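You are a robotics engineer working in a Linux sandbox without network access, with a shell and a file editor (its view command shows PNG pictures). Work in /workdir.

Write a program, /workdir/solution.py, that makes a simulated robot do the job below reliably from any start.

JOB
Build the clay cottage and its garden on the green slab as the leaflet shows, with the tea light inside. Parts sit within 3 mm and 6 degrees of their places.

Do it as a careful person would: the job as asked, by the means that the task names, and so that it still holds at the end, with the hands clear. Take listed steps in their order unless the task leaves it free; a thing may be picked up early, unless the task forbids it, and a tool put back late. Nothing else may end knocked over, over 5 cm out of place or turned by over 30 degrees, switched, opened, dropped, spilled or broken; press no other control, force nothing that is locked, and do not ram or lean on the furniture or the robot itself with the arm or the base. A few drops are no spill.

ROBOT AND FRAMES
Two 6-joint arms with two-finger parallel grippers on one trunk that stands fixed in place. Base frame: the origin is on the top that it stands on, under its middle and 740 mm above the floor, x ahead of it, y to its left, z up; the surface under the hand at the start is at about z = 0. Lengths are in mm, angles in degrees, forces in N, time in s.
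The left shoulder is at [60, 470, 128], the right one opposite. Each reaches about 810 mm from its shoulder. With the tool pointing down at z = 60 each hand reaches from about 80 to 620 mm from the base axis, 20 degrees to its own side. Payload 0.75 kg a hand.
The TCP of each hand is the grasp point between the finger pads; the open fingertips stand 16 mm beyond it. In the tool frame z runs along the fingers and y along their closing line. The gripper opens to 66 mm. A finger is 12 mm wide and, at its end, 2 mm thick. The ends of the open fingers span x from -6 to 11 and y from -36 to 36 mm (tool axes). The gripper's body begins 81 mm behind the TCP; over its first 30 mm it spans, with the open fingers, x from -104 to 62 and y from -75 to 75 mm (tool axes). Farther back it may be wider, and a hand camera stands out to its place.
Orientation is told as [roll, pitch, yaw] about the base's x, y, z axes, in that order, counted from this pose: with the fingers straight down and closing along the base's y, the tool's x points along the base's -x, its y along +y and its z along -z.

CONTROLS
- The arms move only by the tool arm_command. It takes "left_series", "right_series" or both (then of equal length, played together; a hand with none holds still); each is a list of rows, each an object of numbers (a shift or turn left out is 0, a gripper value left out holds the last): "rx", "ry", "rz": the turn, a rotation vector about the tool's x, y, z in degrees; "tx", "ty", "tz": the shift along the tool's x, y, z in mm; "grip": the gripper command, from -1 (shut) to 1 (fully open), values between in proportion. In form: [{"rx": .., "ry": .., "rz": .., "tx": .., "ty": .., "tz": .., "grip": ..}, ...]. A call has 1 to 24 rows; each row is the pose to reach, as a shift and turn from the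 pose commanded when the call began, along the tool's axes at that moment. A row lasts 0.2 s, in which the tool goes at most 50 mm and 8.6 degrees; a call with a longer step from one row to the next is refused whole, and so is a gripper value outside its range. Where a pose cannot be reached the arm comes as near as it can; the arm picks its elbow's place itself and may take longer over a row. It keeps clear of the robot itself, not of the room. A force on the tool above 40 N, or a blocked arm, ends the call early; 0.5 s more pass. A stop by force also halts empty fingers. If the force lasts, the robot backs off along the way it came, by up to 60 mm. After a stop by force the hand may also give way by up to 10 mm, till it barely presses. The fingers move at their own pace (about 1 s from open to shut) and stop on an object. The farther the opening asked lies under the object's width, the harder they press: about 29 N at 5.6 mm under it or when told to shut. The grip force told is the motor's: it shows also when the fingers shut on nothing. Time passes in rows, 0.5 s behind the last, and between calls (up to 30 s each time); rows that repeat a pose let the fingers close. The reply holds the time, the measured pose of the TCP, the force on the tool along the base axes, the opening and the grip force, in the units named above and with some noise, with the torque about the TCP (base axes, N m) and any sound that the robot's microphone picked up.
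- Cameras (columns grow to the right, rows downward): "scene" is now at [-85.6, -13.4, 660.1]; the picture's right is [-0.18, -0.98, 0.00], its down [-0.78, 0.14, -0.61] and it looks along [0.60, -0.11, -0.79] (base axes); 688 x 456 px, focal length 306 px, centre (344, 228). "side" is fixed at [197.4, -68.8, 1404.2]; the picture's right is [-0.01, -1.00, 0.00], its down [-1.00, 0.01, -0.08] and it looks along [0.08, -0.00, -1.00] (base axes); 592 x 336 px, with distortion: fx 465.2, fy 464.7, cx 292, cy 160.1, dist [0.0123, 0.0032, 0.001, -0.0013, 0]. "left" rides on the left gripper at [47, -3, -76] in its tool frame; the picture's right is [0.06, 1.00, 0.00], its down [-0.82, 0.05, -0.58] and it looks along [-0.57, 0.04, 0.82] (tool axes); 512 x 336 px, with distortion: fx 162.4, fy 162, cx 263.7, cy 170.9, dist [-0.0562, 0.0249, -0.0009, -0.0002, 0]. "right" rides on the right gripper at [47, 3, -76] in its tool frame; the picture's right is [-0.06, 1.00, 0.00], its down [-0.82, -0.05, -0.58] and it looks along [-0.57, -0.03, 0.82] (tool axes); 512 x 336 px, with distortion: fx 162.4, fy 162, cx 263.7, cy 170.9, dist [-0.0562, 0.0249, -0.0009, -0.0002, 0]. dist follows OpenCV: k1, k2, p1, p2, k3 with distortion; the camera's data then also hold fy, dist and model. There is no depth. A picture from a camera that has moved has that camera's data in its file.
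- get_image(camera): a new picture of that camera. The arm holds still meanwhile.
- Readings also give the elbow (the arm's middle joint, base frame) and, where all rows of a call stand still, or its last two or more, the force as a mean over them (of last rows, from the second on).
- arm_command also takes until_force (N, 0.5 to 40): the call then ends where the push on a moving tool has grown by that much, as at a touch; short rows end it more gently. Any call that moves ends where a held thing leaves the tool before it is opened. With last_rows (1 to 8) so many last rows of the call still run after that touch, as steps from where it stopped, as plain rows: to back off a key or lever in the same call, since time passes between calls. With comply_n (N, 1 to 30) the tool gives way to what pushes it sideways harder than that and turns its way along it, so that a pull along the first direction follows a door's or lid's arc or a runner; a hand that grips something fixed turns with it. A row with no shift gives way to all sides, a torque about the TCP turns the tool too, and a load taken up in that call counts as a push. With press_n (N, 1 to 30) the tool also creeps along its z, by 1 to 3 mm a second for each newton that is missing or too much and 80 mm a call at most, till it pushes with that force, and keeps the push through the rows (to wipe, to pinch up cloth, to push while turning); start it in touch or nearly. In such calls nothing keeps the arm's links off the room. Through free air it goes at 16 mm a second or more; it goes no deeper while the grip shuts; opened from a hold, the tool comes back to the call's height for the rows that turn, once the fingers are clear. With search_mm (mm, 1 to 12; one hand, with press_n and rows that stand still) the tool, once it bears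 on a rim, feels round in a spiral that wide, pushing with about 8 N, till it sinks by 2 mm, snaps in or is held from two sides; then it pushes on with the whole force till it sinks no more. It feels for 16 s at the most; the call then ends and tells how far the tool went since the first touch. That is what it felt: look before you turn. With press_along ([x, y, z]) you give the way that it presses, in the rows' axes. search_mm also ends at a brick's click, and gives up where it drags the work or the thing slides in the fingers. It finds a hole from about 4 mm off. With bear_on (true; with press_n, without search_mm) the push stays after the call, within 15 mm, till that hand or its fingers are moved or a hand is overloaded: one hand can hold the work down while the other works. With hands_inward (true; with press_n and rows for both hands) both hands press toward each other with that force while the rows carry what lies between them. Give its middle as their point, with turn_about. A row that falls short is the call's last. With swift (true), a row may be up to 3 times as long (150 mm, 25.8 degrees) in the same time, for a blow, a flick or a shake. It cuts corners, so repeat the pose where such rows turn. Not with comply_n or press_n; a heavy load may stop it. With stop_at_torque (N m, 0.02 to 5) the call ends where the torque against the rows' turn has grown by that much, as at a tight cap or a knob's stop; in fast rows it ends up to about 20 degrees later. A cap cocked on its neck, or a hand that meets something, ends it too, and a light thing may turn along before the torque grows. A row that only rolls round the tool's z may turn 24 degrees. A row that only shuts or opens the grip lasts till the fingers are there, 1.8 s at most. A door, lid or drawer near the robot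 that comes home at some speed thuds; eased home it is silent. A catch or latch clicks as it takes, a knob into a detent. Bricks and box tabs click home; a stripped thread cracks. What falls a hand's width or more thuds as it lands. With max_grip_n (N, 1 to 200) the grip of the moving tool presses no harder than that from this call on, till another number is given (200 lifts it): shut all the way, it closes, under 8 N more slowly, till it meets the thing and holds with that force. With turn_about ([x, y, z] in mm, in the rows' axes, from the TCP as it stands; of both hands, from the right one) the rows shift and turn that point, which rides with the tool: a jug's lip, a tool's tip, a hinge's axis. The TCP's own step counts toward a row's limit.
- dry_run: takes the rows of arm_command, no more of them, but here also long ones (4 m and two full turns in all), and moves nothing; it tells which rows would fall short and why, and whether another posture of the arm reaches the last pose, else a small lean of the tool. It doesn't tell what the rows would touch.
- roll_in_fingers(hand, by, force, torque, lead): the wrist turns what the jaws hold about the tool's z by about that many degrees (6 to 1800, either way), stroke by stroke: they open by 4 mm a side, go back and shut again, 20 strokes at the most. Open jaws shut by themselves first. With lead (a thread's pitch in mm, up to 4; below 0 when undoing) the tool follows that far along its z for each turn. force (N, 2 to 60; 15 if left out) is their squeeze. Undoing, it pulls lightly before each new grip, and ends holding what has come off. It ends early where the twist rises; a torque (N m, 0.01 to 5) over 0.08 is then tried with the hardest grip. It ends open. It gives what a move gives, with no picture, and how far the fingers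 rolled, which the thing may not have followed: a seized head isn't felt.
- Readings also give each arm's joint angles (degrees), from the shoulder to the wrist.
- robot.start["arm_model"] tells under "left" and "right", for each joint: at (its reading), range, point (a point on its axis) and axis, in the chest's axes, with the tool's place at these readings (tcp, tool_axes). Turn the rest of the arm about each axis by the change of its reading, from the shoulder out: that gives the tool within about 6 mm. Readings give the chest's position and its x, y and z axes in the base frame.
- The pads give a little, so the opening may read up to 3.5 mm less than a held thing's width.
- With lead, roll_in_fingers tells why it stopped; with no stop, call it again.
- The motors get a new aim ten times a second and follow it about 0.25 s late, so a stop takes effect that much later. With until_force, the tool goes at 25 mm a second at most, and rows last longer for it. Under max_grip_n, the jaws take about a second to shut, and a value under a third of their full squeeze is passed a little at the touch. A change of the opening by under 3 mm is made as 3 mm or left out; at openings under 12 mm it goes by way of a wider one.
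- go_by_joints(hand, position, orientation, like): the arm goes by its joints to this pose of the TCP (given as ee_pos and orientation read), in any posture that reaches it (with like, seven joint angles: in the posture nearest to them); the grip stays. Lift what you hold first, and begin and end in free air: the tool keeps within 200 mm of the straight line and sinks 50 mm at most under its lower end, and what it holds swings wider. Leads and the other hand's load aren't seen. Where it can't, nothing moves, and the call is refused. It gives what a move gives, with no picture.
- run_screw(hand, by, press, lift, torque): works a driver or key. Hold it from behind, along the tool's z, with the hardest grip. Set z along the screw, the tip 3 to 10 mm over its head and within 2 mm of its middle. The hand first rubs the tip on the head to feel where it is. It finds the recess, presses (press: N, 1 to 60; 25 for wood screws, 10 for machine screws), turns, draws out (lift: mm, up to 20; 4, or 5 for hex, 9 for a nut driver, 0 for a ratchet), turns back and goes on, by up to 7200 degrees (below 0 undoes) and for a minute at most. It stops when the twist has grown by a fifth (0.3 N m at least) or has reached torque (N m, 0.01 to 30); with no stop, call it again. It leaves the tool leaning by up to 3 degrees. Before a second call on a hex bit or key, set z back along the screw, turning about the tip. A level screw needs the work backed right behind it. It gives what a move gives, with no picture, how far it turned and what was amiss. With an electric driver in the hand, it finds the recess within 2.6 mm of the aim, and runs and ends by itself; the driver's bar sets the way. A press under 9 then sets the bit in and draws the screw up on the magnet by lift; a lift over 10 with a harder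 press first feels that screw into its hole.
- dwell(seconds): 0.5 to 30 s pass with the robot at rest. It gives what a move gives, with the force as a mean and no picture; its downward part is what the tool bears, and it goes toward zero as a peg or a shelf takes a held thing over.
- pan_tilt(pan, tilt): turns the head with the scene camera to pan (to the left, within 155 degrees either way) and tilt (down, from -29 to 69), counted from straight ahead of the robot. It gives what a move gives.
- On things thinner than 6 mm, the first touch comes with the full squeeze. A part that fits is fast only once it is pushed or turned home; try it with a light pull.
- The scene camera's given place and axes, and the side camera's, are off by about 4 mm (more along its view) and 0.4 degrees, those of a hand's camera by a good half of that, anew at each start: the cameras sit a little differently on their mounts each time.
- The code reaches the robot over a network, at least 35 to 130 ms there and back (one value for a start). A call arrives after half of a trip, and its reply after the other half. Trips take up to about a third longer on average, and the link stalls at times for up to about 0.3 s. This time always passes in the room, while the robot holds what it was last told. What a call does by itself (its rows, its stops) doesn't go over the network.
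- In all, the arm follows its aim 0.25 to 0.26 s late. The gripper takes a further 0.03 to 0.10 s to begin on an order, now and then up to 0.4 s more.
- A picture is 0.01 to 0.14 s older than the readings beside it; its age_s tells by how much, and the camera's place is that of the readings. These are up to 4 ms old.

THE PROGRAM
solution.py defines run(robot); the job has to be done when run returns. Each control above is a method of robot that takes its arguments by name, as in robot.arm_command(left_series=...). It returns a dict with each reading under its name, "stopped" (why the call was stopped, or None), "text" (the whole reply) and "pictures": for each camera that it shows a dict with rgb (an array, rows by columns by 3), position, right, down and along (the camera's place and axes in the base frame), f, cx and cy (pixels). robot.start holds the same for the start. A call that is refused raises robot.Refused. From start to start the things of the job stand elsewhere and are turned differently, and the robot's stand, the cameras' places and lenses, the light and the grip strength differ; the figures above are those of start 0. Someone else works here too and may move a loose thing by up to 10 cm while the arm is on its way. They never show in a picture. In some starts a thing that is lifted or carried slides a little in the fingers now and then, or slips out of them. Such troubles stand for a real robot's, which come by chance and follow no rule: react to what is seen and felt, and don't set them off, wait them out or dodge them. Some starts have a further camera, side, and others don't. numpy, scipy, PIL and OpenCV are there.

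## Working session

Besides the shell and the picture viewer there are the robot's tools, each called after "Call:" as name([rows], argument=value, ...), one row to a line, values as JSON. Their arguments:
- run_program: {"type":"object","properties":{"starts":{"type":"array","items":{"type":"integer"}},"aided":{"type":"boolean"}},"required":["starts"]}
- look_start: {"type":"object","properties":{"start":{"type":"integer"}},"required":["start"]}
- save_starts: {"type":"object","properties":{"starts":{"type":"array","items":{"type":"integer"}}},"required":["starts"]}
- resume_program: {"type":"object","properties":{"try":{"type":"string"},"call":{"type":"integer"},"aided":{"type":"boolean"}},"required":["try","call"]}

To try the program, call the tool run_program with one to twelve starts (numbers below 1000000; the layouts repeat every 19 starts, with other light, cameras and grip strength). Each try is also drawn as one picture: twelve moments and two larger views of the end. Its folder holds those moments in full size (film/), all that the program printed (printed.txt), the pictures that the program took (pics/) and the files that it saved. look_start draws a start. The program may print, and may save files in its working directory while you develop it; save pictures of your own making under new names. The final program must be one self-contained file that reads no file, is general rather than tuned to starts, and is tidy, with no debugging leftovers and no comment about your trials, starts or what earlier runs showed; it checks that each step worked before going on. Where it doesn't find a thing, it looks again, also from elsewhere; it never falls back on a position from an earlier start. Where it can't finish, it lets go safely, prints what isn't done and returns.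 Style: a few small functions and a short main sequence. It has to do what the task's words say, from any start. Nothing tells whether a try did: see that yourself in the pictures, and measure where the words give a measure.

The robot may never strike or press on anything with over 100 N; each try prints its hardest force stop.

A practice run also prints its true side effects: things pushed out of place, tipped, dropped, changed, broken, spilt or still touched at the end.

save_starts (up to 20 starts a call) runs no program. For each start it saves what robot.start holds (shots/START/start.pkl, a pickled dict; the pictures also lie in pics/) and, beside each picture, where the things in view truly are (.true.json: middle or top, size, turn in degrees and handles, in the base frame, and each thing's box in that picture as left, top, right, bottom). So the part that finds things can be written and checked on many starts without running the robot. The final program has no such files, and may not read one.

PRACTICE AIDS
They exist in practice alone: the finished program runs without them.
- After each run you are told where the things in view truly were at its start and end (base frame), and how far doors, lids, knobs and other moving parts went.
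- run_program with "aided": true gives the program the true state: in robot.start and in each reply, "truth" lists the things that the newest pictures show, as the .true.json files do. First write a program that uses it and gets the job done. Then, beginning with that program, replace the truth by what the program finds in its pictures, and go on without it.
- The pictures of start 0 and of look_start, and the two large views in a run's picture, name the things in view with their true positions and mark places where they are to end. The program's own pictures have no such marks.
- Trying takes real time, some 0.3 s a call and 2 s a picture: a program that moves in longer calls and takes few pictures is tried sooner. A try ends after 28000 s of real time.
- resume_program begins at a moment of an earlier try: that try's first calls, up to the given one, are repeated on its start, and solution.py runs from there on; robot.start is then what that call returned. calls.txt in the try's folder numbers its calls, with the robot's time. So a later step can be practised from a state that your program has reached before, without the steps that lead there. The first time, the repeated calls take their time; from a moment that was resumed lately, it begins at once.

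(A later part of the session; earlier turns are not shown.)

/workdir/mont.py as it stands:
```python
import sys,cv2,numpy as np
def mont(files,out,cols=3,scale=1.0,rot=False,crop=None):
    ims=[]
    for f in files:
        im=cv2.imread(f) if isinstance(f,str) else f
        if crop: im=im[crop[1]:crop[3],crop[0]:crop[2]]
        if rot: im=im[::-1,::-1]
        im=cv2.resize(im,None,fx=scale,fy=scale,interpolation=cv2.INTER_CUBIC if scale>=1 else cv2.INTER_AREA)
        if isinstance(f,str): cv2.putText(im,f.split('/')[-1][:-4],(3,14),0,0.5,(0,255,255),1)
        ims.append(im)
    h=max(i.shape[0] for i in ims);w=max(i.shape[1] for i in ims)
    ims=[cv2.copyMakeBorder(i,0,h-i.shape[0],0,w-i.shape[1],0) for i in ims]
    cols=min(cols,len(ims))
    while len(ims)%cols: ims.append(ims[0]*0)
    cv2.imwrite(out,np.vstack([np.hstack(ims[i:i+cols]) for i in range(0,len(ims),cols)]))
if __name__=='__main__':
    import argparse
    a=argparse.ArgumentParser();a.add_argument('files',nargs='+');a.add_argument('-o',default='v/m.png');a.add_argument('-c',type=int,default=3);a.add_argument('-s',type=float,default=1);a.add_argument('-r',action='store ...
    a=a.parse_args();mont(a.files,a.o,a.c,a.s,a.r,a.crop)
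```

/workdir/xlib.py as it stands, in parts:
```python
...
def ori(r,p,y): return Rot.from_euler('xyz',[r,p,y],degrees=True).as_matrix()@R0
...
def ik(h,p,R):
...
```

Call:
run_program(starts=[1], aided=true)

```text
start 1: the program ran to its end; ended at 122 s after 129 calls; force stops 0; side effects: none; picture: runs/004_start1/film.png
truly, at the start (base frame, mm): green clay garden slab middle [361.0, 0.0, 19.0], turned -90.0 degrees; battery tea light middle [111.0, -113.0, 17.0], turned 173.0 degrees; cottage back wall middle [476.0, 230.0, 46.0], turned -90.0 degrees; cottage doorway wall middle [421.0, 230.0, 46.0], turned -90.0 degrees; blue clay door middle [256.0, 230.0, 42.0], turned -90.0 degrees; cottage gable wall middle [366.0, 230.0, 57.0], turned -90.0 degrees; cottage gable wall middle [311.0, 230.0, 57.0], turned -90.0 degrees; red clay roof middle [456.0, -210.0, 41.0], turned -90.0 degrees; square clay chimney middle [498.0, -341.0, 25.0], turned 131.0 degrees; clay tree trunk middle [446.0, -385.0, 44.0], turned -90.0 degrees; clay tree crown middle [341.0, -200.0, 30.0], turned -90.0 degrees; white clay fence middle [381.0, -355.0, 36.0], turned -90.0 degrees; red clay toadstool middle [231.0, -189.0, 27.0], turned 133.0 degrees; red clay toadstool middle [183.0, -382.0, 18.0], turned 33.0 degrees; red clay toadstool middle [194.0, -287.0, 18.0], turned 105.0 degrees; cottage ware board middle [371.0, 0.0, 5.0], turned -90.0 degrees
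truly, at the end (base frame, mm): green clay garden slab middle [369.0, 16.0, 19.0], turned -93.0 degrees; battery tea light middle [111.0, -113.0, 17.0], turned 173.0 degrees; cottage back wall middle [476.0, 230.0, 46.0], turned -90.0 degrees; cottage doorway wall middle [421.0, 230.0, 46.0], turned -90.0 degrees; blue clay door middle [256.0, 230.0, 42.0], turned -90.0 degrees; cottage gable wall middle [366.0, 230.0, 57.0], turned -90.0 degrees; cottage gable wall middle [311.0, 230.0, 57.0], turned -90.0 degrees; red clay roof middle [456.0, -210.0, 41.0], turned -90.0 degrees; square clay chimney middle [498.0, -341.0, 25.0], turned 131.0 degrees; clay tree trunk middle [446.0, -385.0, 44.0], turned -90.0 degrees; clay tree crown middle [341.0, -200.0, 30.0], turned -90.0 degrees; white clay fence middle [381.0, -355.0, 36.0], turned -90.0 degrees; red clay toadstool middle [231.0, -189.0, 27.0], turned 133.0 degrees; red clay toadstool middle [183.0, -382.0, 18.0], turned 33.0 degrees; red clay toadstool middle [194.0, -287.0, 18.0], turned 105.0 degrees; cottage ware board middle [371.0, 0.0, 5.0], turned -90.0 degrees
, -19.6, -70.1]
[369.2, 50.5, 95.8] [-0.3, -19.6, -70.1]
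left cmd [300. 330. 260.] err [ 1.4 -2.9 -3.5] [-0.3, 0.3, -0.2] [1.4, -1.2, -1.3] 65.9 86.6
right cmd [ 400. -150.  200.] err [-0.6 -0.1  5.9] [0.5, -40.5, 29.2] [0.7, 1.3, 1.9] 65.9 88.8
right cmd [639.  -78.  251.5] err [-1.1 -2.  -2.2] [0.2, -62.7, 24.8] [-6.9, -4.7, -1.0] 65.9 91.0
right cmd [ 636.8 -174.8  251.5] err [  3.5   1.6 -15. ] [-0.1, -61.5, 14.7] [6.4, 4.2, -0.5] 65.9 92.4
right cmd [573.1 -70.6 105.2] err [-2.   0.6 -0.5] [0.2, -42.7, 29.6] [-5.6, -4.2, 0.2] 65.9 94.3
right cmd [ 400. -150.  200.] err [ 2.   1.9 -4.6] [-0.3, -39.5, 30.0] [3.0, 3.5, 0.2] 65.9 96.4
unreachable right [365.7   6.7 147.6] None
right cmd [372.7 -23.3  78.7] err [2.8 0.3 1.4] [-0.4, 3.0, 54.8] [-4.1, -6.3, -1.6] 65.9 98.5
right cmd [350.   39.7  69.7] err [  1.2  -0.8 -13. ] [0.4, -15.4, 89.6] [5.3, 8.1, -0.7] 65.9 100.6
right cmd [341.3 -60.   73.7] err [-0.2  1.7 -8.4] [-0.6, 3.3, 0.2] [4.7, 7.4, -0.3] 65.9 103.9
right cmd [412.9 -72.6  72.1] err [ 0.  -1.3  0.4] [-0.1, -6.7, 29.5] [-4.1, -5.2, 0.1] 65.9 105.5
grip 0 0.0 25.7 107.2
right cmd [ 300. -135.  100.] err [ 2.2  1.  -5. ] [-0.6, 0.1, 0.1] [3.6, 4.8, -1.2] 0.0 108.8
right cmd [ 300. -135.   36.] err [2.5 1.3 5.6] [0.4, -0.6, 0.0] [1.0, 0.4, 2.3] 0.0 110.0
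right cmd [ 300. -130.   36.] err [-0.3 -1.8  2. ] [-0.1, -0.3, 0.0] [-2.1, -4.1, 0.4] 0.0 111.0
right cmd [ 300. -125.   36.] err [ 0.3 -1.7  1.2] [-0.1, -0.3, -0.1] [-3.3, -3.8, -0.2] 0.0 112.0
right cmd [ 300. -120.   36.] err [ 0.2 -1.2  2. ] [-0.1, -0.3, 0.0] [-2.7, -4.4, 0.6] 0.0 113.0
right cmd [ 300. -115.   36.] err [ 0.7 -2.5  1.7] [-0.3, -0.1, -0.1] [-3.1, -5.1, 0.9] 0.0 114.0
right cmd [ 300. -110.   36.] err [ 0.9 -7.2  1.7] [-0.9, 0.2, 0.0] [-6.0, -13.4, 7.8] 0.0 115.0
right cmd [ 300. -105.   36.] err [ 2.1 -7.1  1.9] [-0.7, 0.1, 0.0] [-5.4, -11.7, 6.6] 0.0 116.0
right cmd [ 300. -100.   36.] err [ 3.1 -7.   2.2] [-0.7, 0.0, -0.1] [-4.6, -11.4, 5.5] 0.0 116.9
right cmd [300. -95.  36.] err [ 3.4 -7.5  2.3] [-0.7, 0.0, -0.2] [-5.2, -12.0, 5.6] 0.0 117.9
right cmd [300. -90.  36.] err [ 3.6 -7.5  2.4] [-0.6, -0.1, -0.7] [-5.8, -11.2, 5.7] 0.0 118.9
{'name': 'green clay garden slab', 'centre': [369.0, 16.0, 19.0], 'size': [225.0, 165.0, 20.0], 'yaw': -93.0, 'tilt': 0, 'foot_top_z': [9.0, 29.0]}
right cmd [ 300. -135.   36.] err [-0.1  1.  -3.2] [-0.8, 0.2, -0.3] [2.7, 4.7, -0.6] 0.0 120.2
right cmd [ 300. -135.  120.] err [-2.9 -2.  -7.8] [-1.2, 0.5, -0.2] [0.0, 0.5, -3.1] 0.0 121.5
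```

```bash
cd /workdir; python3 -c "
from xlib import *
L=pickle.load(open('runs/004_start1/log.pkl','rb'))
np.set_printoptions(precision=2)
for e in L:
    if e['kind']=='move' and e['h']=='left':
        h=e['h'];o=e['o'];q=np.delete(o[h+'_joint angles'],2);qc=ik(h,e['p'],e['R'])
        q2=ik(h,o[h+'_ee_pos'],ori(*o[h+'_orientation']))
        print(e['p'].round(0),np.array(o[h+'_ee_pos'])-e['p'],q2-qc,abs(q2-q).max().round(2),o[h+'_contact_force'])
"; F=$(ls runs/004_start1/pics/*_left.png | tail -n +2); python3 mont.py $(echo "$F" | head -12) -c 3 -s 1.6 -r --crop 60 0 470 200 -o v/a.png
```

```text
[373.  23.  79.] [ 0.81 -0.    3.63] [-0.   -0.02 -0.66 -0.18  0.58  0.3 ] 0.1 [-3.7, 6.7, -1.0]
[350.  23.  75.] [  1.4    1.37 -11.33] [-0.16  1.63 -0.74 -0.14  0.58  0.26] 0.09 [5.0, -6.8, -0.2]
[350.  31.  66.] [ -0.1    0.75 -10.85] [-0.02  1.33 -0.27 -0.11  0.15 -0.1 ] 0.1 [3.7, -5.1, -1.4]
[359.  40.  66.] [ 2.45 -1.7   6.45] [-0.15 -0.4  -0.51  0.01  0.05 -0.08] 0.06 [-0.5, 0.5, 0.9]
[371.  40.  74.] [0.85 0.8  2.75] [-0.02 -0.55  0.45 -0.28 -0.37  0.21] 0.04 [-5.0, 5.4, -1.1]
[331.  70.  74.] [ 0.45  1.3  -7.55] [-0.12  1.04 -0.25 -0.03  0.29 -0.05] 0.11 [4.4, -5.2, -0.9]
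[415.  36.  72.] [-1.69 -1.43  2.04] [ 0.21 -0.24  0.06  0.05 -0.01  0.2 ] 0.14 [-5.3, 5.7, -0.9]
[348.   2.  91.] [ -0.67   0.48 -10.01] [ 0.08  1.15 -0.21 -0.14  0.27  0.07] 0.1 [3.5, -6.6, -0.4]
[340.  32.  77.] [-0.92  0.46  2.54] [ 0.17 -0.45  0.28 -0.32 -0.02  0.16] 0.1 [-3.8, 5.2, -2.0]
[400. 150. 200.] [-0.3 -0.5 -5. ] [ 0.08  0.55  0.03  0.04  0.16 -0.17] 0.11 [2.9, -4.1, 1.7]
[639.  54. 252.] [0.16 0.42 0.05] [-0.13  0.08 -0.32  0.86  0.36 -0.4 ] 0.12 [-6.8, 6.0, -1.3]
[576.  45. 102.] [ 2.11 -0.79  8.97] [-0.13 -0.48 -0.42  0.28 -0.19 -0.3 ] 0.14 [-0.7, -0.5, 3.1]
[400. 150. 200.] [ 3.1 -0.1 -7.5] [-0.53  0.79  0.46  0.48 -1.29 -0.24] 0.24 [4.0, -3.8, -0.4]
[370.  50. 100.] [0.7 1.8 1.5] [-0.24 -0.37  0.34  0.19 -0.12 -0.33] 0.03 [-2.8, 4.1, -0.9]
[372.  50. 100.] [-0.8  0.6  1.4] [-0.01 -0.36  0.34  0.14 -0.15 -0.19] 0.13 [-4.0, 4.0, -0.8]
[374.  50. 100.] [-1.7  1.1  1.5] [ 0.02 -0.53  0.6   0.18 -0.23 -0.28] 0.14 [-3.9, 3.8, -0.4]
[376.  50. 100.] [-1.7  0.4  2.6] [ 0.08 -0.56  0.45  0.14 -0.16 -0.09] 0.13 [-3.2, 2.9, -0.8]
[378.  50. 100.] [-1.1  1.   2.4] [-0.03 -0.56  0.5   0.19 -0.19 -0.23] 0.09 [-3.7, 4.1, -0.5]
[380.  50. 100.] [-1.2  0.1  2.5] [ 0.04 -0.44  0.29  0.2  -0.1  -0.25] 0.12 [-2.9, 3.8, -0.7]
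[382.  50. 100.] [-1.8  0.9  2.5] [ 0.03 -0.63  0.59  0.21 -0.21 -0.28] 0.16 [-3.8, 3.4, -0.7]
[380.  50. 100.] [0.3 0.8 2.6] [-0.16 -0.37  0.15  0.27 -0.   -0.47] 0.13 [-3.1, 2.8, 0.2]
[378.  50. 100.] [1.5 0.2 2.6] [-0.25 -0.12 -0.25  0.36  0.18 -0.5 ] 0.11 [1.8, -1.1, 0.7]
[376.  50. 100.] [ 0.9 -0.3  0.8] [-0.18  0.17 -0.43  0.38  0.4  -0.37] 0.08 [2.5, -2.5, 0.8]
[374.  50. 100.] [ 0.6 -0.2 -1.8] [-0.18  0.4  -0.32  0.44  0.29 -0.43] 0.14 [3.7, -3.1, 0.7]
[372.  50. 100.] [ 1.1 -0.4 -2.9] [-0.19  0.59 -0.44  0.36  0.29 -0.31] 0.11 [2.5, -3.0, 0.5]
[370.  50. 100.] [ 1.4 -0.5 -4.2] [-0.19  0.77 -0.49  0.33  0.26 -0.32] 0.21 [3.1, -3.4, 0.1]
[368.  50. 100.] [ 0.7  0.1 -7.2] [-0.16  1.01 -0.36  0.29  0.3  -0.3 ] 0.13 [3.8, -5.0, 0.0]
[366.  50. 100.] [ 1.2  0.6 -9.1] [-0.27  1.24 -0.39  0.37  0.33 -0.47] 0.07 [3.9, -4.7, 0.2]
[364.  50. 100.] [ 0.9  0.  -9. ] [-0.19  1.28 -0.48  0.35  0.36 -0.38] 0.07 [3.9, -4.7, -0.4]
[362.  50. 100.] [ 0.6  0.  -8.5] [-0.17  1.22 -0.46  0.34  0.41 -0.34] 0.12 [4.5, -5.8, 0.2]
[366.  50. 100.] [-2.6  0.5 -8.2] [ 0.13  0.7   0.33  0.21 -0.01 -0.12] 0.12 [-0.6, 0.8, -0.9]
[370.  50. 100.] [-2.1  0.4 -3.9] [ 0.09  0.21  0.35  0.22 -0.07 -0.2 ] 0.08 [-1.9, 2.0, -1.2]
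[370.  52. 100.] [-0.9 -0.9 -3.6] [ 0.07  0.52 -0.2   0.19  0.17 -0.18] 0.12 [0.5, -0.7, -1.4]
[370.  54. 100.] [ 0.2 -2.  -3.5] [ 0.06  0.8  -0.66  0.18  0.36 -0.16] 0.1 [2.1, -3.9, -0.1]
[370.  56. 100.] [-0.7 -0.9 -7.2] [ 0.06  1.05 -0.44  0.17  0.41 -0.12] 0.06 [4.4, -4.0, 0.0]
[370.  58. 100.] [ 0.  -1.4 -8.4] [ 0.04  1.33 -0.66  0.13  0.45 -0.11] 0.14 [4.1, -5.6, -0.2]
[370.  60. 100.] [-0.8 -1.5 -9.2] [ 0.12  1.31 -0.46  0.16  0.28 -0.17] 0.12 [4.6, -4.8, -0.9]
[370.  62. 100.] [-0.6 -1.9 -8.4] [ 0.13  1.34 -0.66  0.13  0.44 -0.12] 0.09 [4.0, -5.3, -0.7]
[370.  60. 100.] [-1.   0.5 -8.6] [-0.02  0.97 -0.04  0.22  0.21 -0.36] 0.08 [1.1, -2.2, -1.6]
[370.  58. 100.] [-0.9  2.4 -8.4] [-0.2   0.71  0.34  0.34  0.14 -0.42] 0.05 [0.6, 0.4, -2.0]
[370.  56. 100.] [-0.3  2.6 -6.1] [-0.29  0.38  0.49  0.45 -0.08 -0.55] 0.09 [-1.0, 0.1, -1.1]
[370.  54. 100.] [-0.4  2.4 -3.7] [-0.26  0.07  0.56  0.45 -0.17 -0.5 ] 0.07 [-1.6, 2.2, -2.0]
[370.  52. 100.] [-0.2  2.2 -0.9] [-0.25 -0.18  0.44  0.39 -0.03 -0.4 ] 0.1 [-2.6, 3.1, -1.0]
[370.  50. 100.] [0.2 2.  1.9] [-0.27 -0.44  0.38  0.39 -0.02 -0.39] 0.04 [-3.4, 4.7, -1.3]
[370.  48. 100.] [0.8 1.8 2.1] [-0.3  -0.42  0.33  0.37 -0.11 -0.49] 0.12 [-3.2, 4.0, -0.5]
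[370.  46. 100.] [1.1 1.6 2.2] [-0.31 -0.37  0.22  0.37 -0.05 -0.5 ] 0.06 [-2.8, 4.3, -0.6]
[370.  44. 100.] [1.3 1.5 2.7] [-0.32 -0.36  0.11  0.36  0.05 -0.49] 0.08 [-3.1, 3.9, -1.0]
[370.  42. 100.] [1.1 1.7 1.6] [-0.32 -0.35  0.32  0.38 -0.17 -0.52] 0.11 [-2.6, 4.1, -0.2]
[370.  46. 100.] [ 0.5 -1.6  0.4] [-0.02  0.26 -0.47  0.26  0.2  -0.15] 0.1 [1.2, -1.9, -0.7]
[370.  50. 100.] [-0.1 -2.  -4.5] [ 0.1   0.87 -0.62  0.13  0.33 -0.11] 0.11 [3.2, -4.0, -0.4]
[370.  50. 102.] [-0.3 -1.7 -6.7] [ 0.09  0.94 -0.28  0.18 -0.07 -0.19] 0.09 [3.1, -4.0, 0.2]
[370.  50. 104.] [-0.9 -0.6 -8.9] [ 0.06  1.02 -0.03  0.19 -0.08 -0.26] 0.09 [1.0, -1.0, -2.1]
[370.  50. 106.] [ -1.    0.1 -10.7] [ 0.    1.13  0.1   0.26 -0.09 -0.38] 0.08 [0.3, 0.3, -2.8]
[370.  50. 108.] [ -1.8   0.4 -11.8] [ 0.04  1.18  0.2   0.27 -0.02 -0.36] 0.09 [0.2, -0.7, -2.9]
[370.  50. 110.] [ -1.5   0.4 -12.3] [ 0.01  1.23  0.21  0.29 -0.08 -0.41] 0.11 [0.6, -1.4, -3.0]
[370.  50. 112.] [ -1.4   0.6 -12.9] [-0.04  1.25  0.3   0.39 -0.15 -0.43] 0.05 [0.9, -1.1, -3.3]
[370.  50. 110.] [-1.1  0.2 -9.9] [-0.02  1.11 -0.05  0.31  0.21 -0.41] 0.11 [2.7, -4.3, -1.1]
[370.  50. 108.] [-0.7 -0.3 -7.5] [ 0.    0.96 -0.25  0.21  0.32 -0.19] 0.15 [3.6, -5.2, -0.6]
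[370.  50. 106.] [-0.2 -0.5 -6. ] [-0.01  0.84 -0.31  0.18  0.28 -0.18] 0.12 [3.6, -4.7, 0.4]
[370.  50. 104.] [ 0.3 -0.9 -3.8] [-0.06  0.73 -0.53  0.26  0.42 -0.23] 0.06 [3.6, -4.0, 0.1]
[370.  50. 102.] [ 0.6 -1.2 -2. ] [-0.06  0.59 -0.61  0.26  0.44 -0.3 ] 0.07 [2.4, -2.8, -0.6]
[370.  50. 100.] [ 0.5 -1.2 -0.9] [-0.01  0.43 -0.56  0.13  0.39 -0.07] 0.18 [1.7, -2.3, 1.8]
[370.  50.  98.] [ 0.7 -1.2  0.2] [-0.06  0.34 -0.61  0.22  0.46 -0.25] 0.09 [2.1, -2.7, 0.9]
[370.  50.  96.] [ 0.  -0.7  0.3] [-0.04  0.19 -0.39  0.26  0.4  -0.36] 0.07 [2.2, -3.3, 1.6]
[370.  50.  94.] [ 0.2 -0.8  2.3] [-0.07  0.05 -0.54  0.28  0.6  -0.37] 0.13 [-0.1, -1.0, 0.9]
[370.  50.  92.] [ 0.4 -1.   2.4] [-0.04 -0.04 -0.38  0.23  0.29 -0.23] 0.11 [1.5, -0.8, 1.5]
[370.  50.  96.] [ 0.1 -0.3 -1.7] [-0.08  0.21  0.    0.33 -0.11 -0.4 ] 0.14 [-0.5, 1.0, 0.6]
[370.  50. 100.] [-1.2  0.9 -6. ] [-0.05  0.49  0.27  0.31 -0.03 -0.41] 0.05 [-1.4, 0.7, -1.7]
[300. 330. 260.] [ 1.4 -2.9 -3.5] [ 0.08  0.52  0.19  0.41 -0.6  -0.09] 0.1 [1.4, -1.2, -1.3]
```

View /workdir/v/a.png

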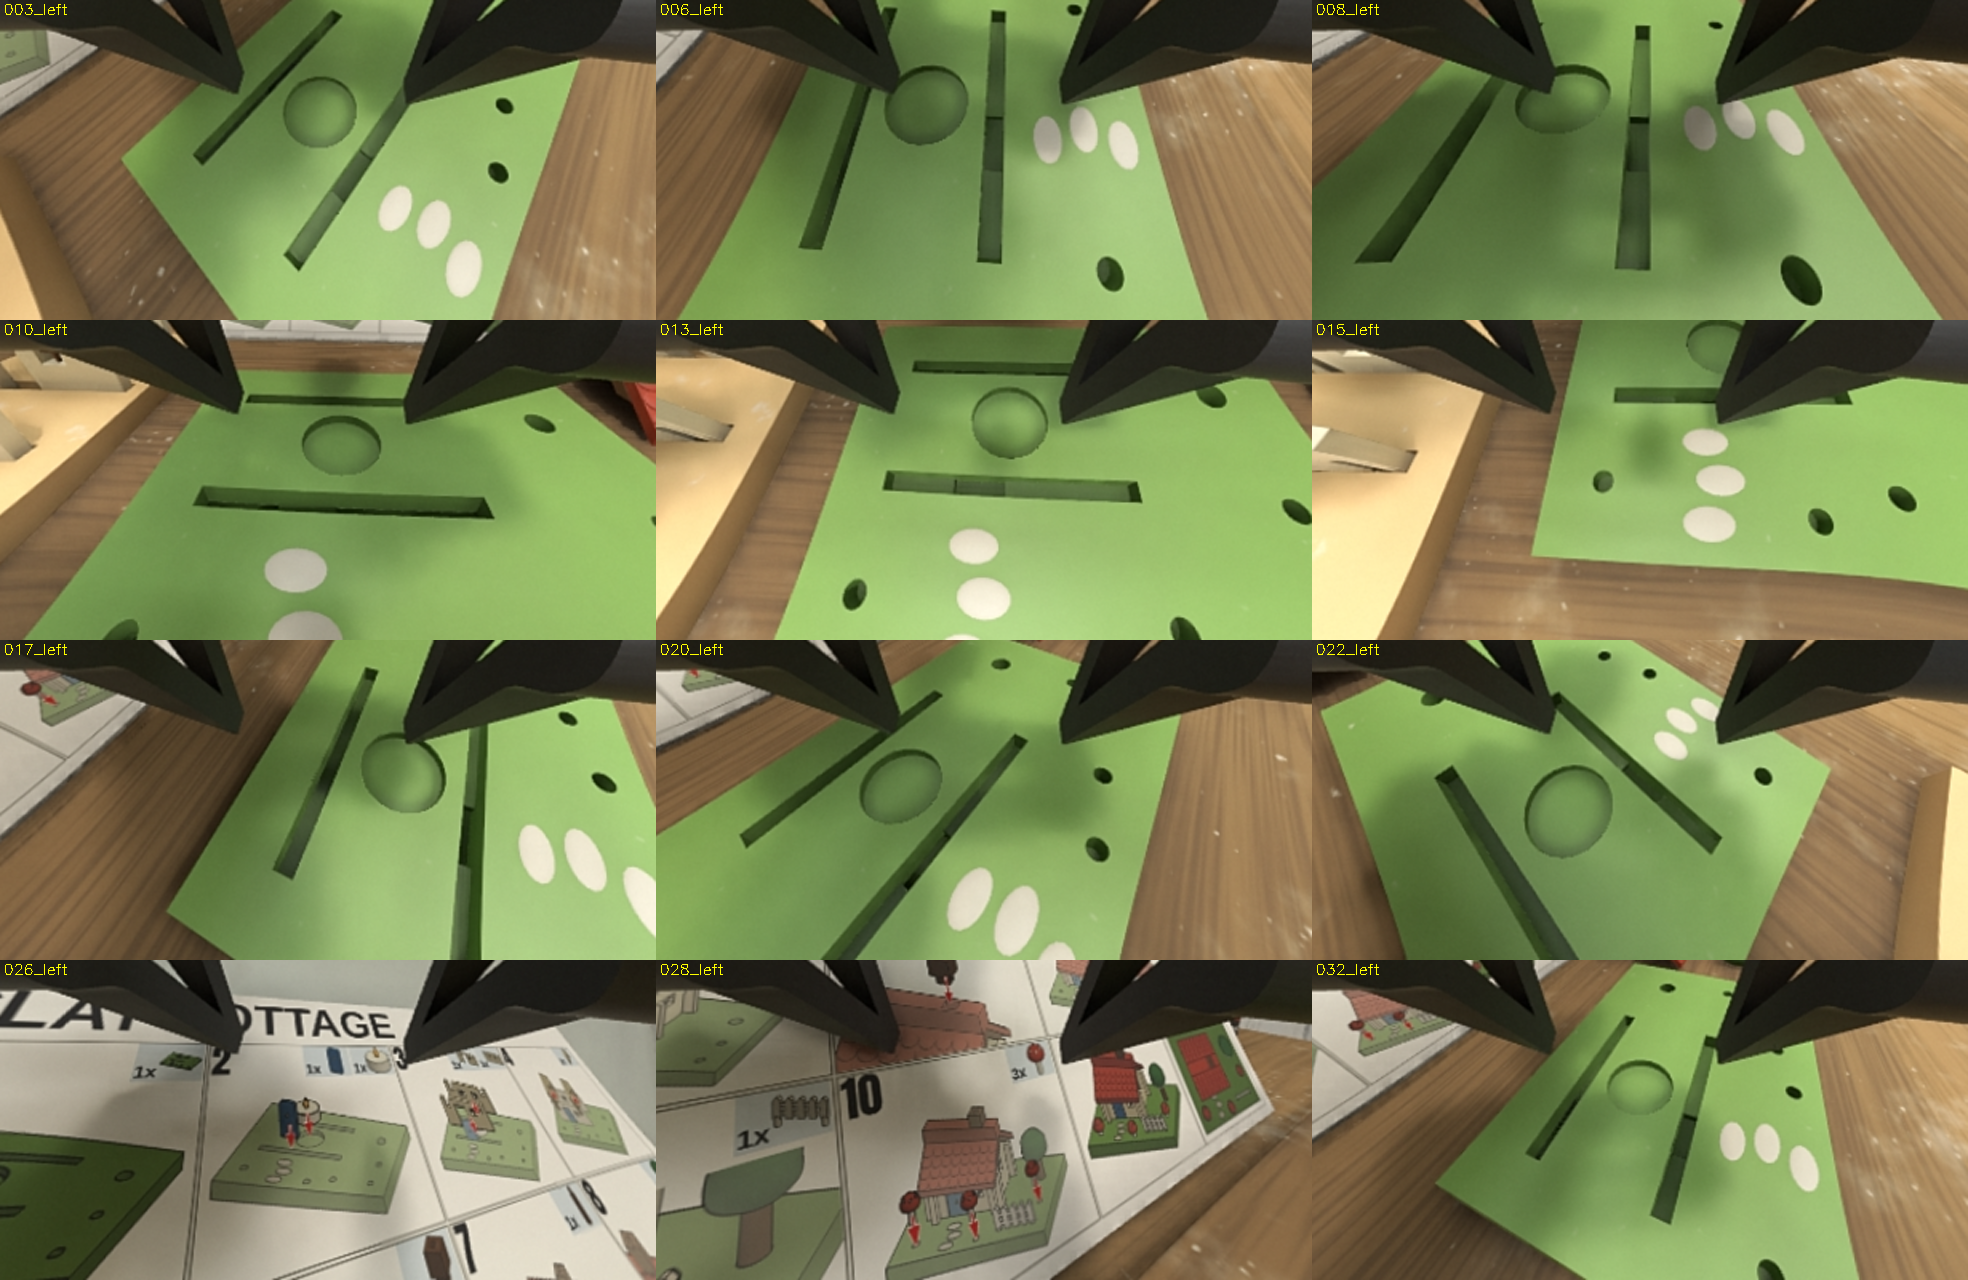

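```bash
cd /workdir; mkdir -p src; cat > src/a_geom.py <<'EOF'
import itertools

import cv2
import numpy as np
from scipy import ndimage, sparse
from scipy.spatial.transform import Rotation

# ---------------------------------------------------------------- poses (4x4, mm and degrees)

UP = np.array([0.0, 0.0, 1.0])


def shift(x=0.0, y=0.0, z=0.0):
    T = np.eye(4)
    T[:3, 3] = x, y, z
    return T


def turn(x=0.0, y=0.0, z=0.0):
    """The turn by a rotation vector."""
    T = np.eye(4)
    T[:3, :3] = cv2.Rodrigues(np.radians([x, y, z]))[0]
    return T


def inv(T):
    out = np.eye(4)
    out[:3, :3] = T[:3, :3].T
    out[:3, 3] = -T[:3, :3].T @ T[:3, 3]
    return out


def apply(T, points):
    return np.asarray(points) @ T[:3, :3].T + T[:3, 3]


def unit(v):
    return v / (np.linalg.norm(v, axis=-1, keepdims=True) + 1e-12)


def rotvec(T):
    return Rotation.from_matrix(T[:3, :3]).as_rotvec(degrees=True)


def nudged(T, step):
    """T shifted by step[:3] and turned about its own origin by step[3:], along the outer axes."""
    out = turn(*step[3:]) @ T
    out[:3, 3] = T[:3, 3] + step[:3]
    return out


def gap(A, B):
    """The step that nudges A into B."""
    return np.r_[B[:3, 3] - A[:3, 3], rotvec(B[:3, :3] @ A[:3, :3].T)]


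def apart(A, B):
    step = gap(A, B)
    return np.linalg.norm(step[:3]), np.linalg.norm(step[3:])


def lean(T):
    return np.degrees(np.arccos(np.clip(T[2, 2], -1, 1)))


def heading(v):
    return np.degrees(np.arctan2(v[1], v[0]))


# ---------------------------------------------------------------- solids

def rect(x0, x1, y0, y1):
    return [(x0, y0), (x1, y0), (x1, y1), (x0, y1)]


def oval(x, y, rx, ry=None, n=20):
    a = np.arange(n) * 2 * np.pi / n
    grow = 1 + (np.pi / n) ** 2 / 3
    return list(zip(x + grow * rx * np.cos(a), y + grow * (ry or rx) * np.sin(a)))


def level(loop, z):
    return np.array([(x, y, z) for x, y in loop], float)


def band(low, high, colour):
    n = len(low)
    return [([np.array([low[i], low[(i + 1) % n], high[(i + 1) % n], high[i]])], colour) for i in range(n)]


def loft(rings, colour):
    """The faces (loops, colour) of a solid through anticlockwise rings, given from the bottom up."""
    faces = [([rings[0][::-1]], colour)]
    for low, high in zip(rings, rings[1:]):
        faces += band(low, high, colour)
    return faces + [([rings[-1]], colour)]


def lathe(profile, colour, x=0.0, n=20):
    return loft([level(oval(x, 0, r, n=n), z) for r, z in profile], colour)


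def prism(loop, z0, z1, colour, pockets=(), paints=()):
    """An upright prism with pockets (loop, depth) and painted patches (loop, colour) on top."""
    faces = loft([level(loop, z0), level(loop, z1)], colour)
    bottom, top = faces[0][0], faces[-1][0]
    for hole, depth in pockets:
        top.append(level(hole[::-1], z1))
        faces += band(level(hole[::-1], z1 - depth), top[-1], colour)
        if depth < z1 - z0:
            faces.append(([level(hole, z1 - depth)], colour))
        else:
            bottom.append(level(hole, z0))
    for patch, paint in paints:
        top.append(level(patch[::-1], z1))
        faces.append(([level(patch, z1)], paint))
    return faces


def moved(T, faces):
    return [([apply(T, loop) for loop in loops], colour) for loops, colour in faces]


def panel(outline, thickness, colour, windows=()):
    """A standing plate with its outline in x and z."""
    half = thickness / 2
    return moved(turn(x=90), prism(outline, -half, half, colour, [(w, thickness) for w in windows]))


def mirrored(half):
    """A whole outline from its right half, given from the bottom up."""
    return list(half) + [(-x, z) for x, z in half[::-1] if x]


class Solid:
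    """A polyhedron that tells which of its edges show from a place, and what it hides."""

    def __init__(self, faces):
        a = np.vstack([loop for loops, _ in faces for loop in loops])
        b = np.vstack([np.roll(loop, -1, 0) for loops, _ in faces for loop in loops])
        owner = np.repeat(np.arange(len(faces)), [sum(map(len, loops)) for loops, _ in faces])
        self.corners, self.ends, self.owner = a, b, owner
        self.colours = [colour for _, colour in faces]
        self.sums = sparse.csr_matrix((np.ones(len(a)), (owner, np.arange(len(a)))))
        self.normals = unit(self.sums @ np.cross(a, b))
        first = np.searchsorted(owner, np.arange(len(faces)))
        self.offsets = (self.normals * a[first]).sum(1)
        self.u = unit(np.cross(self.normals, [0.31, 0.57, 0.76]))
        self.v = np.cross(self.normals, self.u)
        self.flat = [(p * axis[owner]).sum(1) for p in (a, b) for axis in (self.u, self.v)]
        self.low, self.high = a.min(0), a.max(0)
        index = {tuple(key): i for i, key in enumerate(np.round(np.c_[a, b], 3) + 0.0)}
        twin = np.array([index.get(tuple(key), -1) for key in np.round(np.c_[b, a], 3) + 0.0])
        edges = np.flatnonzero(twin > np.arange(len(a)))
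        counts = np.ceil(np.linalg.norm(b - a, axis=1)[edges] / 8).astype(int)
        self.edge = np.repeat(edges, counts)
        self.share = 1 / np.repeat(counts, counts)
        self.begin = np.concatenate([np.arange(n) / n for n in counts])
        self.sides = np.c_[owner[self.edge], owner[twin[self.edge]]]
        bend = (self.normals[self.sides[:, 0]] * self.normals[self.sides[:, 1]]).sum(1)
        painted = np.array([self.colours[i] != self.colours[j] for i, j in self.sides])
        self.sharp = (bend < 0.75) | painted

    def hides(self, eye, points):
        """Which of the points lie behind the solid as seen from the eye, all in its own frame."""
        rays = points - eye + 1e-9
        t0, t1 = (self.low - eye) / rays, (self.high - eye) / rays
        stop = 1 - 0.4 / np.linalg.norm(rays, axis=1)
        enter, leave = np.minimum(t0, t1).max(1), np.maximum(t0, t1).min(1)
        near = (enter < np.minimum(leave, stop)) & (leave > 0)
        out = np.zeros(len(points), bool)
        height = self.normals @ eye - self.offsets
        front = np.flatnonzero(height > 0)
        if near.any() and len(front):
            rays = rays[near].T
            t = -height[front, None] / np.minimum(self.normals[front] @ rays, -1e-9)
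            u, v = ((axis[front] @ eye)[:, None] + t * (axis[front] @ rays) for axis in (self.u, self.v))
            rim = np.flatnonzero(height[self.owner] > 0)
            face = np.searchsorted(front, self.owner[rim])
            ua, va, ub, vb = (c[rim, None] for c in self.flat)
            v = v[face]
            crossed = ((va > v) != (vb > v)) & (u[face] < ua + (v - va) * ((ub - ua) / (vb - va + 1e-12)))
            inside = np.logical_xor.reduceat(crossed, np.searchsorted(face, np.arange(len(front))))
            out[near] = (inside & (t < stop[near])).any(0)
        return out
EOF
cat > t_rect.py <<'EOF'
import json,sys,numpy as np,cv2
def load(f):
    c=json.load(open(f[:-4]+'.json'));c['rgb']=cv2.imread(f)[...,::-1].copy();return c
c=load('runs/002_start1/pics/016_scene.png')
def bp(u,v,z):
    u=(u+.5)/3-.5+130;v=(v+.5)/3-.5
    d=np.array(c['along'])+np.array(c['right'])*(u-c['cx'])/c['f']+np.array(c['down'])*(v-c['cy'])/c['f']
    return c['position']+d*(z-c['position'][2])/d[2]
src=np.float32([(301,527),(528,463),(584,596),(336,679)]);dst=np.float32([(-112.5,82.5),(112.5,82.5),(112.5,-82.5),(-112.5,-82.5)])
H=cv2.getPerspectiveTransform(src,dst)
pts=[(333,548),(453,514),(347,604),(471,566),(401,556),(508,509),(535,549),(546,583),(487,602),(454,622),(355,641),(400,609),(409,623),(407,639)]
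print(cv2.perspectiveTransform(np.float32([pts]),H)[0].round(1))
print([bp(*p,29).round() for p in src])
src=np.float32([(693,391),(791,366),(893,527),(788,563)]);dst=np.float32([(-55,115),(55,115),(55,-115),(-55,-115)])
H=cv2.getPerspectiveTransform(src,dst)
print(cv2.perspectiveTransform(np.float32([[(726,404),(804,483),(800,531),(853,514)]]),H)[0].round(1))
EOF
python3 t_rect.py
```

```text
[[-89.4  48.8]
 [ 24.8  47.7]
 [-89.4 -14.4]
 [ 24.7 -15. ]
 [-33.   18.3]
 [ 76.3  35. ]
 [ 86.4 -18.1]
 [ 84.2 -57. ]
 [ 27.6 -56.8]
 [ -5.6 -65.8]
 [-90.4 -53. ]
 [-46.9 -36. ]
 [-42.8 -52.6]
 [-48.2 -67.3]]
[array([451., 114.,  29.]), array([ 449., -110.,   29.]), array([ 283., -111.,   29.]), array([279., 115.,  29.])]
[[-30.8  86.9]
 [ -1.1 -35.4]
 [-29.4 -86.3]
 [ 26.3 -86.9]]
```

```bash
cd /workdir; cat > fitlib.py <<'EOF'
exec(open('/workdir/src/a_geom.py').read())
import pickle,json
np.set_printoptions(precision=2,suppress=True,linewidth=200)
class View:
    def __init__(s,pic):
        s.pic=pic;s.rgb=pic['rgb']
        s.T=np.eye(4);M=np.c_[pic['right'],pic['down'],pic['along']];u,_,v=np.linalg.svd(M);s.T[:3,:3]=u@v;s.T[:3,3]=pic['position']
        s.T0=s.T.copy()
        s.f=np.array([pic['f'],pic.get('fy',pic['f'])]);s.c=np.array([pic['cx'],pic['cy']])-0.5;s.d=np.array(pic.get('dist',np.zeros(5)))
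        s.img=s.rgb.astype(np.float32)
    def px(s,P):
        z=np.maximum(P[:,2],1e-3);x=P[:,0]/z;y=P[:,1]/z;r=np.minimum(x*x+y*y,9);k1,k2,p1,p2,k3=s.d
        g=1+r*(k1+r*(k2+r*k3))
        return np.c_[x*g+2*p1*x*y+p2*(r+2*x*x),y*g+p1*(r+2*y*y)+2*p2*x*y]*s.f+s.c
    def proj(s,P): return s.px(apply(inv(s.T),P))
def samples(v,things,step=2.5):
    out=[]
    for k,(S,T) in enumerate(things):
        eye=apply(inv(T),v.T[:3,3]);front=(S.normals@eye-S.offsets)>0
        f=front[S.sides];i=np.flatnonzero((f[:,0]!=f[:,1])|(S.sharp&f.any(1)))
        e=S.edge[i];d=S.ends[e]-S.corners[e];a=S.corners[e]+d*S.begin[i,None];b=a+d*S.share[i,None]
        M=inv(v.T)@T;A=apply(M,a);B=apply(M,b);pa,pb=v.px(A),v.px(B)
        h,w=v.rgb.shape[:2];m=(pa+pb)/2
        ok=(A[:,2]>10)&(B[:,2]>10)&(m>-10).all(1)&(m<[w+10,h+10]).all(1)
        L=np.linalg.norm(pb-pa,axis=1)*ok;c=np.r_[0,np.cumsum(L)];t=np.arange(step/2,c[-1],step)
        j=np.searchsorted(c,t)-1;fr=(t-c[j])/L[j]
        P=a[j]+(b[j]-a[j])*fr[:,None];W=apply(T,P);uv=v.proj(W);tg=unit(pb-pa)[j]
        keep=(uv>2).all(1)&(uv<[w-3,h-3]).all(1)
        for S2,T2 in things: keep&=~S2.hides(apply(inv(T2),v.T[:3,3]),apply(inv(T2),W))
        out.append(dict(k=np.full(keep.sum(),k),e=e[j][keep],t=(S.begin[i][j]+S.share[i][j]*fr)[keep],W=W[keep],uv=uv[keep],n=np.c_[-tg[:,1],tg[:,0]][keep]))
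    return {k:np.concatenate([o[k] for o in out]) for k in out[0]}
def profile(v,uv,n,L):
    s=np.arange(-L-1,L+1.01,0.5);tg=np.c_[n[:,1],-n[:,0]];pr=0
    for a in (-1,0,1):
        p=(uv[:,None]+s[None,:,None]*n[:,None]+a*tg[:,None]).astype(np.float32)
        pr=pr+cv2.remap(v.img,p[...,0],p[...,1],cv2.INTER_CUBIC,borderMode=cv2.BORDER_REPLICATE)/3
    return s,pr
def match(v,sm,L,sig):
    s,pr=profile(v,sm['uv'],sm['n'],L)
    g=np.linalg.norm(ndimage.gaussian_filter1d(pr,1.0,axis=1,order=1),axis=2)*2
    pk=(g>=np.roll(g,1,1))&(g>np.roll(g,-1,1))&(g>5);pk[:,:2]=pk[:,-2:]=False
    sc=pk*np.minimum(g,40)*np.exp(-s**2/2/sig**2);j=sc.argmax(1).clip(1,len(s)-2);r=np.arange(len(j))
    a,b,c=g[r,j-1],g[r,j],g[r,j+1];d=s[j]+0.25*(a-c)/np.minimum(a-2*b+c,-1e-6)
    w=(sc[r,j]>0)*np.minimum(b/20,1)
    if hasattr(v,'mask'):
        u=sm['uv'].round().astype(int);w=w*~v.mask[u[:,1],u[:,0]]
    return np.where(w>0,d,0),w
def fingermask(v):
    im=cv2.GaussianBlur(v.rgb,(0,0),1).astype(int)
    m=((im.max(2)<72)&(im.max(2)-im.min(2)<28)).astype(np.uint8)
    m=cv2.morphologyEx(m,cv2.MORPH_OPEN,np.ones((3,3)))
    n,l=cv2.connectedComponents(m);m=np.isin(l,[x for x in np.unique(l[-3]) if x])
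    v.mask=cv2.dilate(m.astype(np.uint8),np.ones((9,9)))>0
def coarse(v,things,R=22):
    sm=samples(v,things,3);g=cv2.GaussianBlur(v.img,(0,0),1.5)
    gx=cv2.Sobel(g,-1,1,0)/8;gy=cv2.Sobel(g,-1,0,1)/8
    if hasattr(v,'mask'): gx[v.mask]=0;gy[v.mask]=0
    best=(-1,);h,w=gx.shape[:2]
    for rz in (-4,-2,0,2,4):
      for rx in np.arange(-7,7.1,.7):
        for ry in np.arange(-7,7.1,.7):
            T=v.T@turn(rx,ry,rz);u=v.px(apply(inv(T),sm['W'][::2])).round().astype(int).clip(0,[w-1,h-1]);n=sm['n'][::2]
            X=gx[u[:,1],u[:,0]];Y=gy[u[:,1],u[:,0]]
            a=np.linalg.norm(X*n[:,:1]+Y*n[:,1:],axis=1);b=np.linalg.norm(X*n[:,1:]-Y*n[:,:1],axis=1)
            sc=np.clip(a-b,0,8).sum()
            if sc>best[0]:best=(sc,T)
    v.T=best[1]
def jac(v,W,n):
    J=np.zeros((len(W),6));p0=v.proj(W)
    for i in range(6):
        d=np.zeros(6);d[i]=1e-3;J[:,i]=((v.px(apply(inv(nudged(v.T,d)),W))-p0)*n).sum(1)/1e-3
    return J
def fitcam(v,things,sigs=(8,6,4,3,2,1.5,1,1)):
    for sig in sigs:
        sm=samples(v,things);d,w=match(v,sm,max(3,2*sig),sig*1.5);J=jac(v,sm['W'],sm['n']);x=np.zeros(6)
        P=np.diag([1/64]*3+[1/16]*3);g=gap(v.T,v.T0)
        for it in range(5):
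            r=d-J@x;ww=w/(1+(r/(sig*.5))**2)
            x=np.linalg.solve(J.T@(J*ww[:,None])+P,J.T@(ww*d)+P@g)
        v.T=nudged(v.T,x)
    r=d-J@x
    return len(r),np.median(abs(r[w>0]))
def overlay(v,things,sc=3,step=1.5,box=None):
    sm=samples(v,things,step);im=cv2.resize(v.rgb[...,::-1],None,fx=sc,fy=sc,interpolation=cv2.INTER_CUBIC)
    for u in sm['uv']: cv2.circle(im,tuple(int(round(x)) for x in (u+.5)*sc-.5),1 if sc>=4 else 0,(255,0,255),-1)
    if box: im=im[box[1]*sc:box[3]*sc,box[0]*sc:box[2]*sc]
    return im[::-1,::-1] if v.rgb.shape[1]==512 else im
def rectify(v,T,x0,x1,y0,y1,sc=8,grid=10):
    X,Y=np.meshgrid(np.arange(x0,x1,1/sc),np.arange(y1,y0,-1/sc))
    p=v.proj(apply(T,np.c_[X.ravel(),Y.ravel(),0*X.ravel()])).reshape(*X.shape,2).astype(np.float32)
    im=cv2.remap(v.rgb[...,::-1].copy(),p[...,0],p[...,1],cv2.INTER_CUBIC)
    for x in np.arange(np.ceil(x0/grid)*grid,x1,grid):
        im[::4,int((x-x0)*sc)]=(255,255,0);cv2.putText(im,'%d'%x,(int((x-x0)*sc)+2,10),0,.35,(255,255,255))
    for y in np.arange(np.floor(y1/grid)*grid,y0,-grid):
        im[int((y1-y)*sc),::4]=(255,255,0);cv2.putText(im,'%d'%y,(1,int((y1-y)*sc)-2),0,.35,(255,255,255))
    return im
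def views(run):
    out=[]
    for e in pickle.load(open(f'/workdir/runs/{run}/log.pkl','rb')):
        if e['kind']=='pic':
            v=View(e['pic']);v.e=e;v.cam=e['cam']
            if v.cam!='scene':fingermask(v)
            out.append(v)
    return out
EOF
cat > models.py <<'EOF'
from fitlib import *
P=dict(hx=-32.5,hy=17.5,sy=32,sl=57.7,sw=4.7,sd=8,lr=20,ld=4,tx=77.5,ty=35.5,tr=7.7,hr=4.7,
 h1x=87.5,h1y=-18.5,h2x=-5.5,h2y=-66,h3x=-90.5,h3y=-53,fx=56,fy=-57,fd=28,
 s1x=-47,s1y=-36,s2x=-43,s2y=-52.5,s3x=-48,s3y=-67.5,sa=9,sb=6.5,
 n0=38.3,n1=47.7,nz=35,nc=2,nh=4,w0=10,w1=28,wz0=28,wz1=46,d0=-27,d1=-1,dz=48,w2=10,w3=28,
 g0=27.3,g1=36.7,gz=27,ge=52,gt=85,gw=8,gw0=25,gw1=42,dc=4,dh=54.5,dcz=4)
def slab(p):
    hx,hy=p['hx'],p['hy']
    pk=[(rect(hx-p['sl'],hx+p['sl'],hy+s*p['sy']-p['sw'],hy+s*p['sy']+p['sw']),p['sd']) for s in (-1,1)]
    pk+=[(oval(hx,hy,p['lr'],n=32),p['ld']),(oval(p['tx'],p['ty'],p['tr']),p.get('td',16))]
    pk+=[(oval(x,y,p['hr'],n=16),p.get('hd',14)) for x,y in [(p[f'h{i}x'],p[f'h{i}y']) for i in (1,2,3)]+[(p['fx']+s*p['fd'],p['fy']) for s in (-1,1)]]
    return prism(rect(-112.5,112.5,-82.5,82.5),-20,0,'g',pk,[(oval(p[f's{i}x'],p[f's{i}y'],p['sa'],p['sb']),'w') for i in (1,2,3)])
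def walltop(p):
    return mirrored([(57,0),(57,62),(p['n1']+p['nc'],62),(p['n1'],62-p['nh']),(p['n1'],p['nz']),(p['n0'],p['nz']),(p['n0'],62-p['nh']),(p['n0']-p['nc'],62)])
def back(p): return panel(walltop(p),8,'c',[rect(p['w0'],p['w1'],p['wz0'],p['wz1']),rect(-p['w1'],-p['w0'],p['wz0'],p['wz1'])])
def front(p): return panel(walltop(p)+[(p['d0'],0),(p['d0'],p['dz']),(p['d1'],p['dz']),(p['d1'],0)],8,'c',[rect(p['w2'],p['w3'],p['wz0'],p['wz1'])])
def gable(p): return panel(mirrored([(p['g0'],0),(p['g0'],p['gz']),(p['g1'],p['gz']),(p['g1'],0),(46,0),(46,p['ge']),(0,p['gt'])]),8,'c',[rect(-p['gw'],p['gw'],p['gw0'],p['gw1'])])
def door(p): return panel(mirrored([(12,0),(12,p['dh']-p['dcz']),(12-p['dc'],p['dh'])]),8,'b')
def rack(p): return prism(rect(-70,70,-140,140),-18,0,'y')
def at(x,y,z,yaw=-90): return shift(x,y,z)@turn(z=yaw)
def left_things(p):
    return [(Solid(f(p)),T) for f,T in ((slab,at(361,0,29)),(rack,at(371,230,27)),(back,at(476,230,15)),(front,at(421,230,15)),(gable,at(366,230,15)),(gable,at(311,230,15)),(door,at(256,230,15)))]
EOF
cat > t1.py <<'EOF'
from models import *
from mont import mont
import time
th=left_things(P)
V=[v for v in views('003_start1') if v.cam=='left'][2:]+[v for v in views('004_start1') if v.cam=='left'][:10]
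ims=[]
for v in V:
    t=time.time();coarse(v,th);r=fitcam(v,th);print(r,gap(v.T0,v.T),time.time()-t)
    ims.append(overlay(v,th,2,box=(100,0,430,200)))
pickle.dump([v.T for v in V],open('v/leftT.pkl','wb'))
mont(ims[:12],'v/a.png',3);mont(ims[12:],'v/b.png',3)
EOF
python3 t1.py
```

```text
(1257, np.float64(0.2893076662908446)) [ 1.96 -7.18  2.73  0.82 -2.76 -1.38] 0.8122327327728271
(905, np.float64(0.2894770042327867)) [ 4.8  -7.12  2.18  1.85 -2.55 -1.15] 0.6425156593322754
(1222, np.float64(0.3681588116916031)) [ 2.64 -5.99  2.96  1.6  -2.28 -0.88] 0.7390682697296143
(910, np.float64(0.24198256110499217)) [-0.5  -3.88  1.3   2.73 -0.65 -0.83] 0.4405832290649414
(460, np.float64(0.2683684103829357)) [-2.16 -4.47  0.61  2.75 -1.02 -0.75] 0.39644646644592285
(483, np.float64(0.1994008086400088)) [-1.99 -4.78  1.89  2.92 -0.53 -0.57] 0.39113807678222656
(730, np.float64(0.2808568596215979)) [ 3.44 -6.04  1.84  2.73 -1.59 -0.28] 0.4618031978607178
(1325, np.float64(0.24710137011544933)) [-3.59 -0.56  0.51  2.31  0.48 -1.96] 0.5899763107299805
(1377, np.float64(0.2562630758189814)) [-3.18  1.42 -0.8   2.01  0.81 -2.58] 0.5335311889648438
(1426, np.float64(0.2662545183707684)) [ 0.89  2.7   0.2   3.03  0.61 -1.56] 0.6376216411590576
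(1614, np.float64(0.2973126561429883)) [ 5.44  1.08  0.87  3.46  0.29 -0.86] 0.9641766548156738
(1401, np.float64(0.36684062698856973)) [ 6.11  1.09  1.51  3.53  0.31 -1.2 ] 0.7392172813415527
(284, np.float64(0.12034887011964011)) [ 8.17  2.16  2.49  3.15 -0.31 -1.75] 0.3143784999847412
(1028, np.float64(0.5456938077933766)) [-5.28  2.05  1.21  1.93 -2.3  -0.64] 0.5735764503479004
(1026, np.float64(0.4152780788528003)) [-2.81  5.36  3.27  2.   -1.81 -0.66] 0.561119556427002
(1030, np.float64(0.40249095530296153)) [-3.39  5.7  -0.1   2.05 -1.14 -1.52] 0.5204894542694092
(1567, np.float64(0.4475461906205848)) [-1.6  -3.07 -0.34  1.94 -2.24 -0.76] 0.8767101764678955
(1831, np.float64(0.5935032544723811)) [-2.48 -0.82 -0.06  2.09 -1.77 -0.83] 0.9231364727020264
(2149, np.float64(0.2868056628679345)) [-0.96 -3.37  0.22  2.63 -1.48 -1.02] 0.999408483505249
(951, np.float64(0.5484833725799897)) [-3.99  3.9   2.47  2.23 -1.62 -0.67] 0.675222635269165
(937, np.float64(0.5751180574244982)) [-3.74  3.81 -1.45  1.61 -2.25 -1.56] 0.6821238994598389
(1014, np.float64(0.6648795486425781)) [ 1.36  3.6   2.96  2.62 -1.26 -0.75] 0.7427237033843994Traceback (most recent call last):
  File "/workdir/t1.py", line 8, in <module>
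    t=time.time();coarse(v,th);r=fitcam(v,th);print(r,gap(v.T0,v.T),time.time()-t)
                                 ~~~~~~^^^^^^
  File "/workdir/fitlib.py", line 75, in fitcam
    sm=samples(v,things);d,w=match(v,sm,max(3,2*sig),sig*1.5);J=jac(v,sm['W'],sm['n']);x=np.zeros(6)
                             ~~~~~^^^^^^^^^^^^^^^^^^^^^^^^^^^
  File "/workdir/fitlib.py", line 39, in match
    s,pr=profile(v,sm['uv'],sm['n'],L)
         ~~~~~~~^^^^^^^^^^^^^^^^^^^^^^
  File "/workdir/fitlib.py", line 36, in profile
    pr=pr+cv2.remap(v.img,p[...,0],p[...,1],cv2.INTER_CUBIC,borderMode=cv2.BORDER_REPLICATE)/3
          ~~~~~~~~~^^^^^^^^^^^^^^^^^^^^^^^^^^^^^^^^^^^^^^^^^^^^^^^^^^^^^^^^^^^^^^^^^^^^^^^^^
cv2.error: OpenCV(4.12.0) /io/opencv/modules/imgproc/src/imgwarp.cpp:1703: error: (-215:Assertion failed) !_map1.empty() in function 'remap'
```

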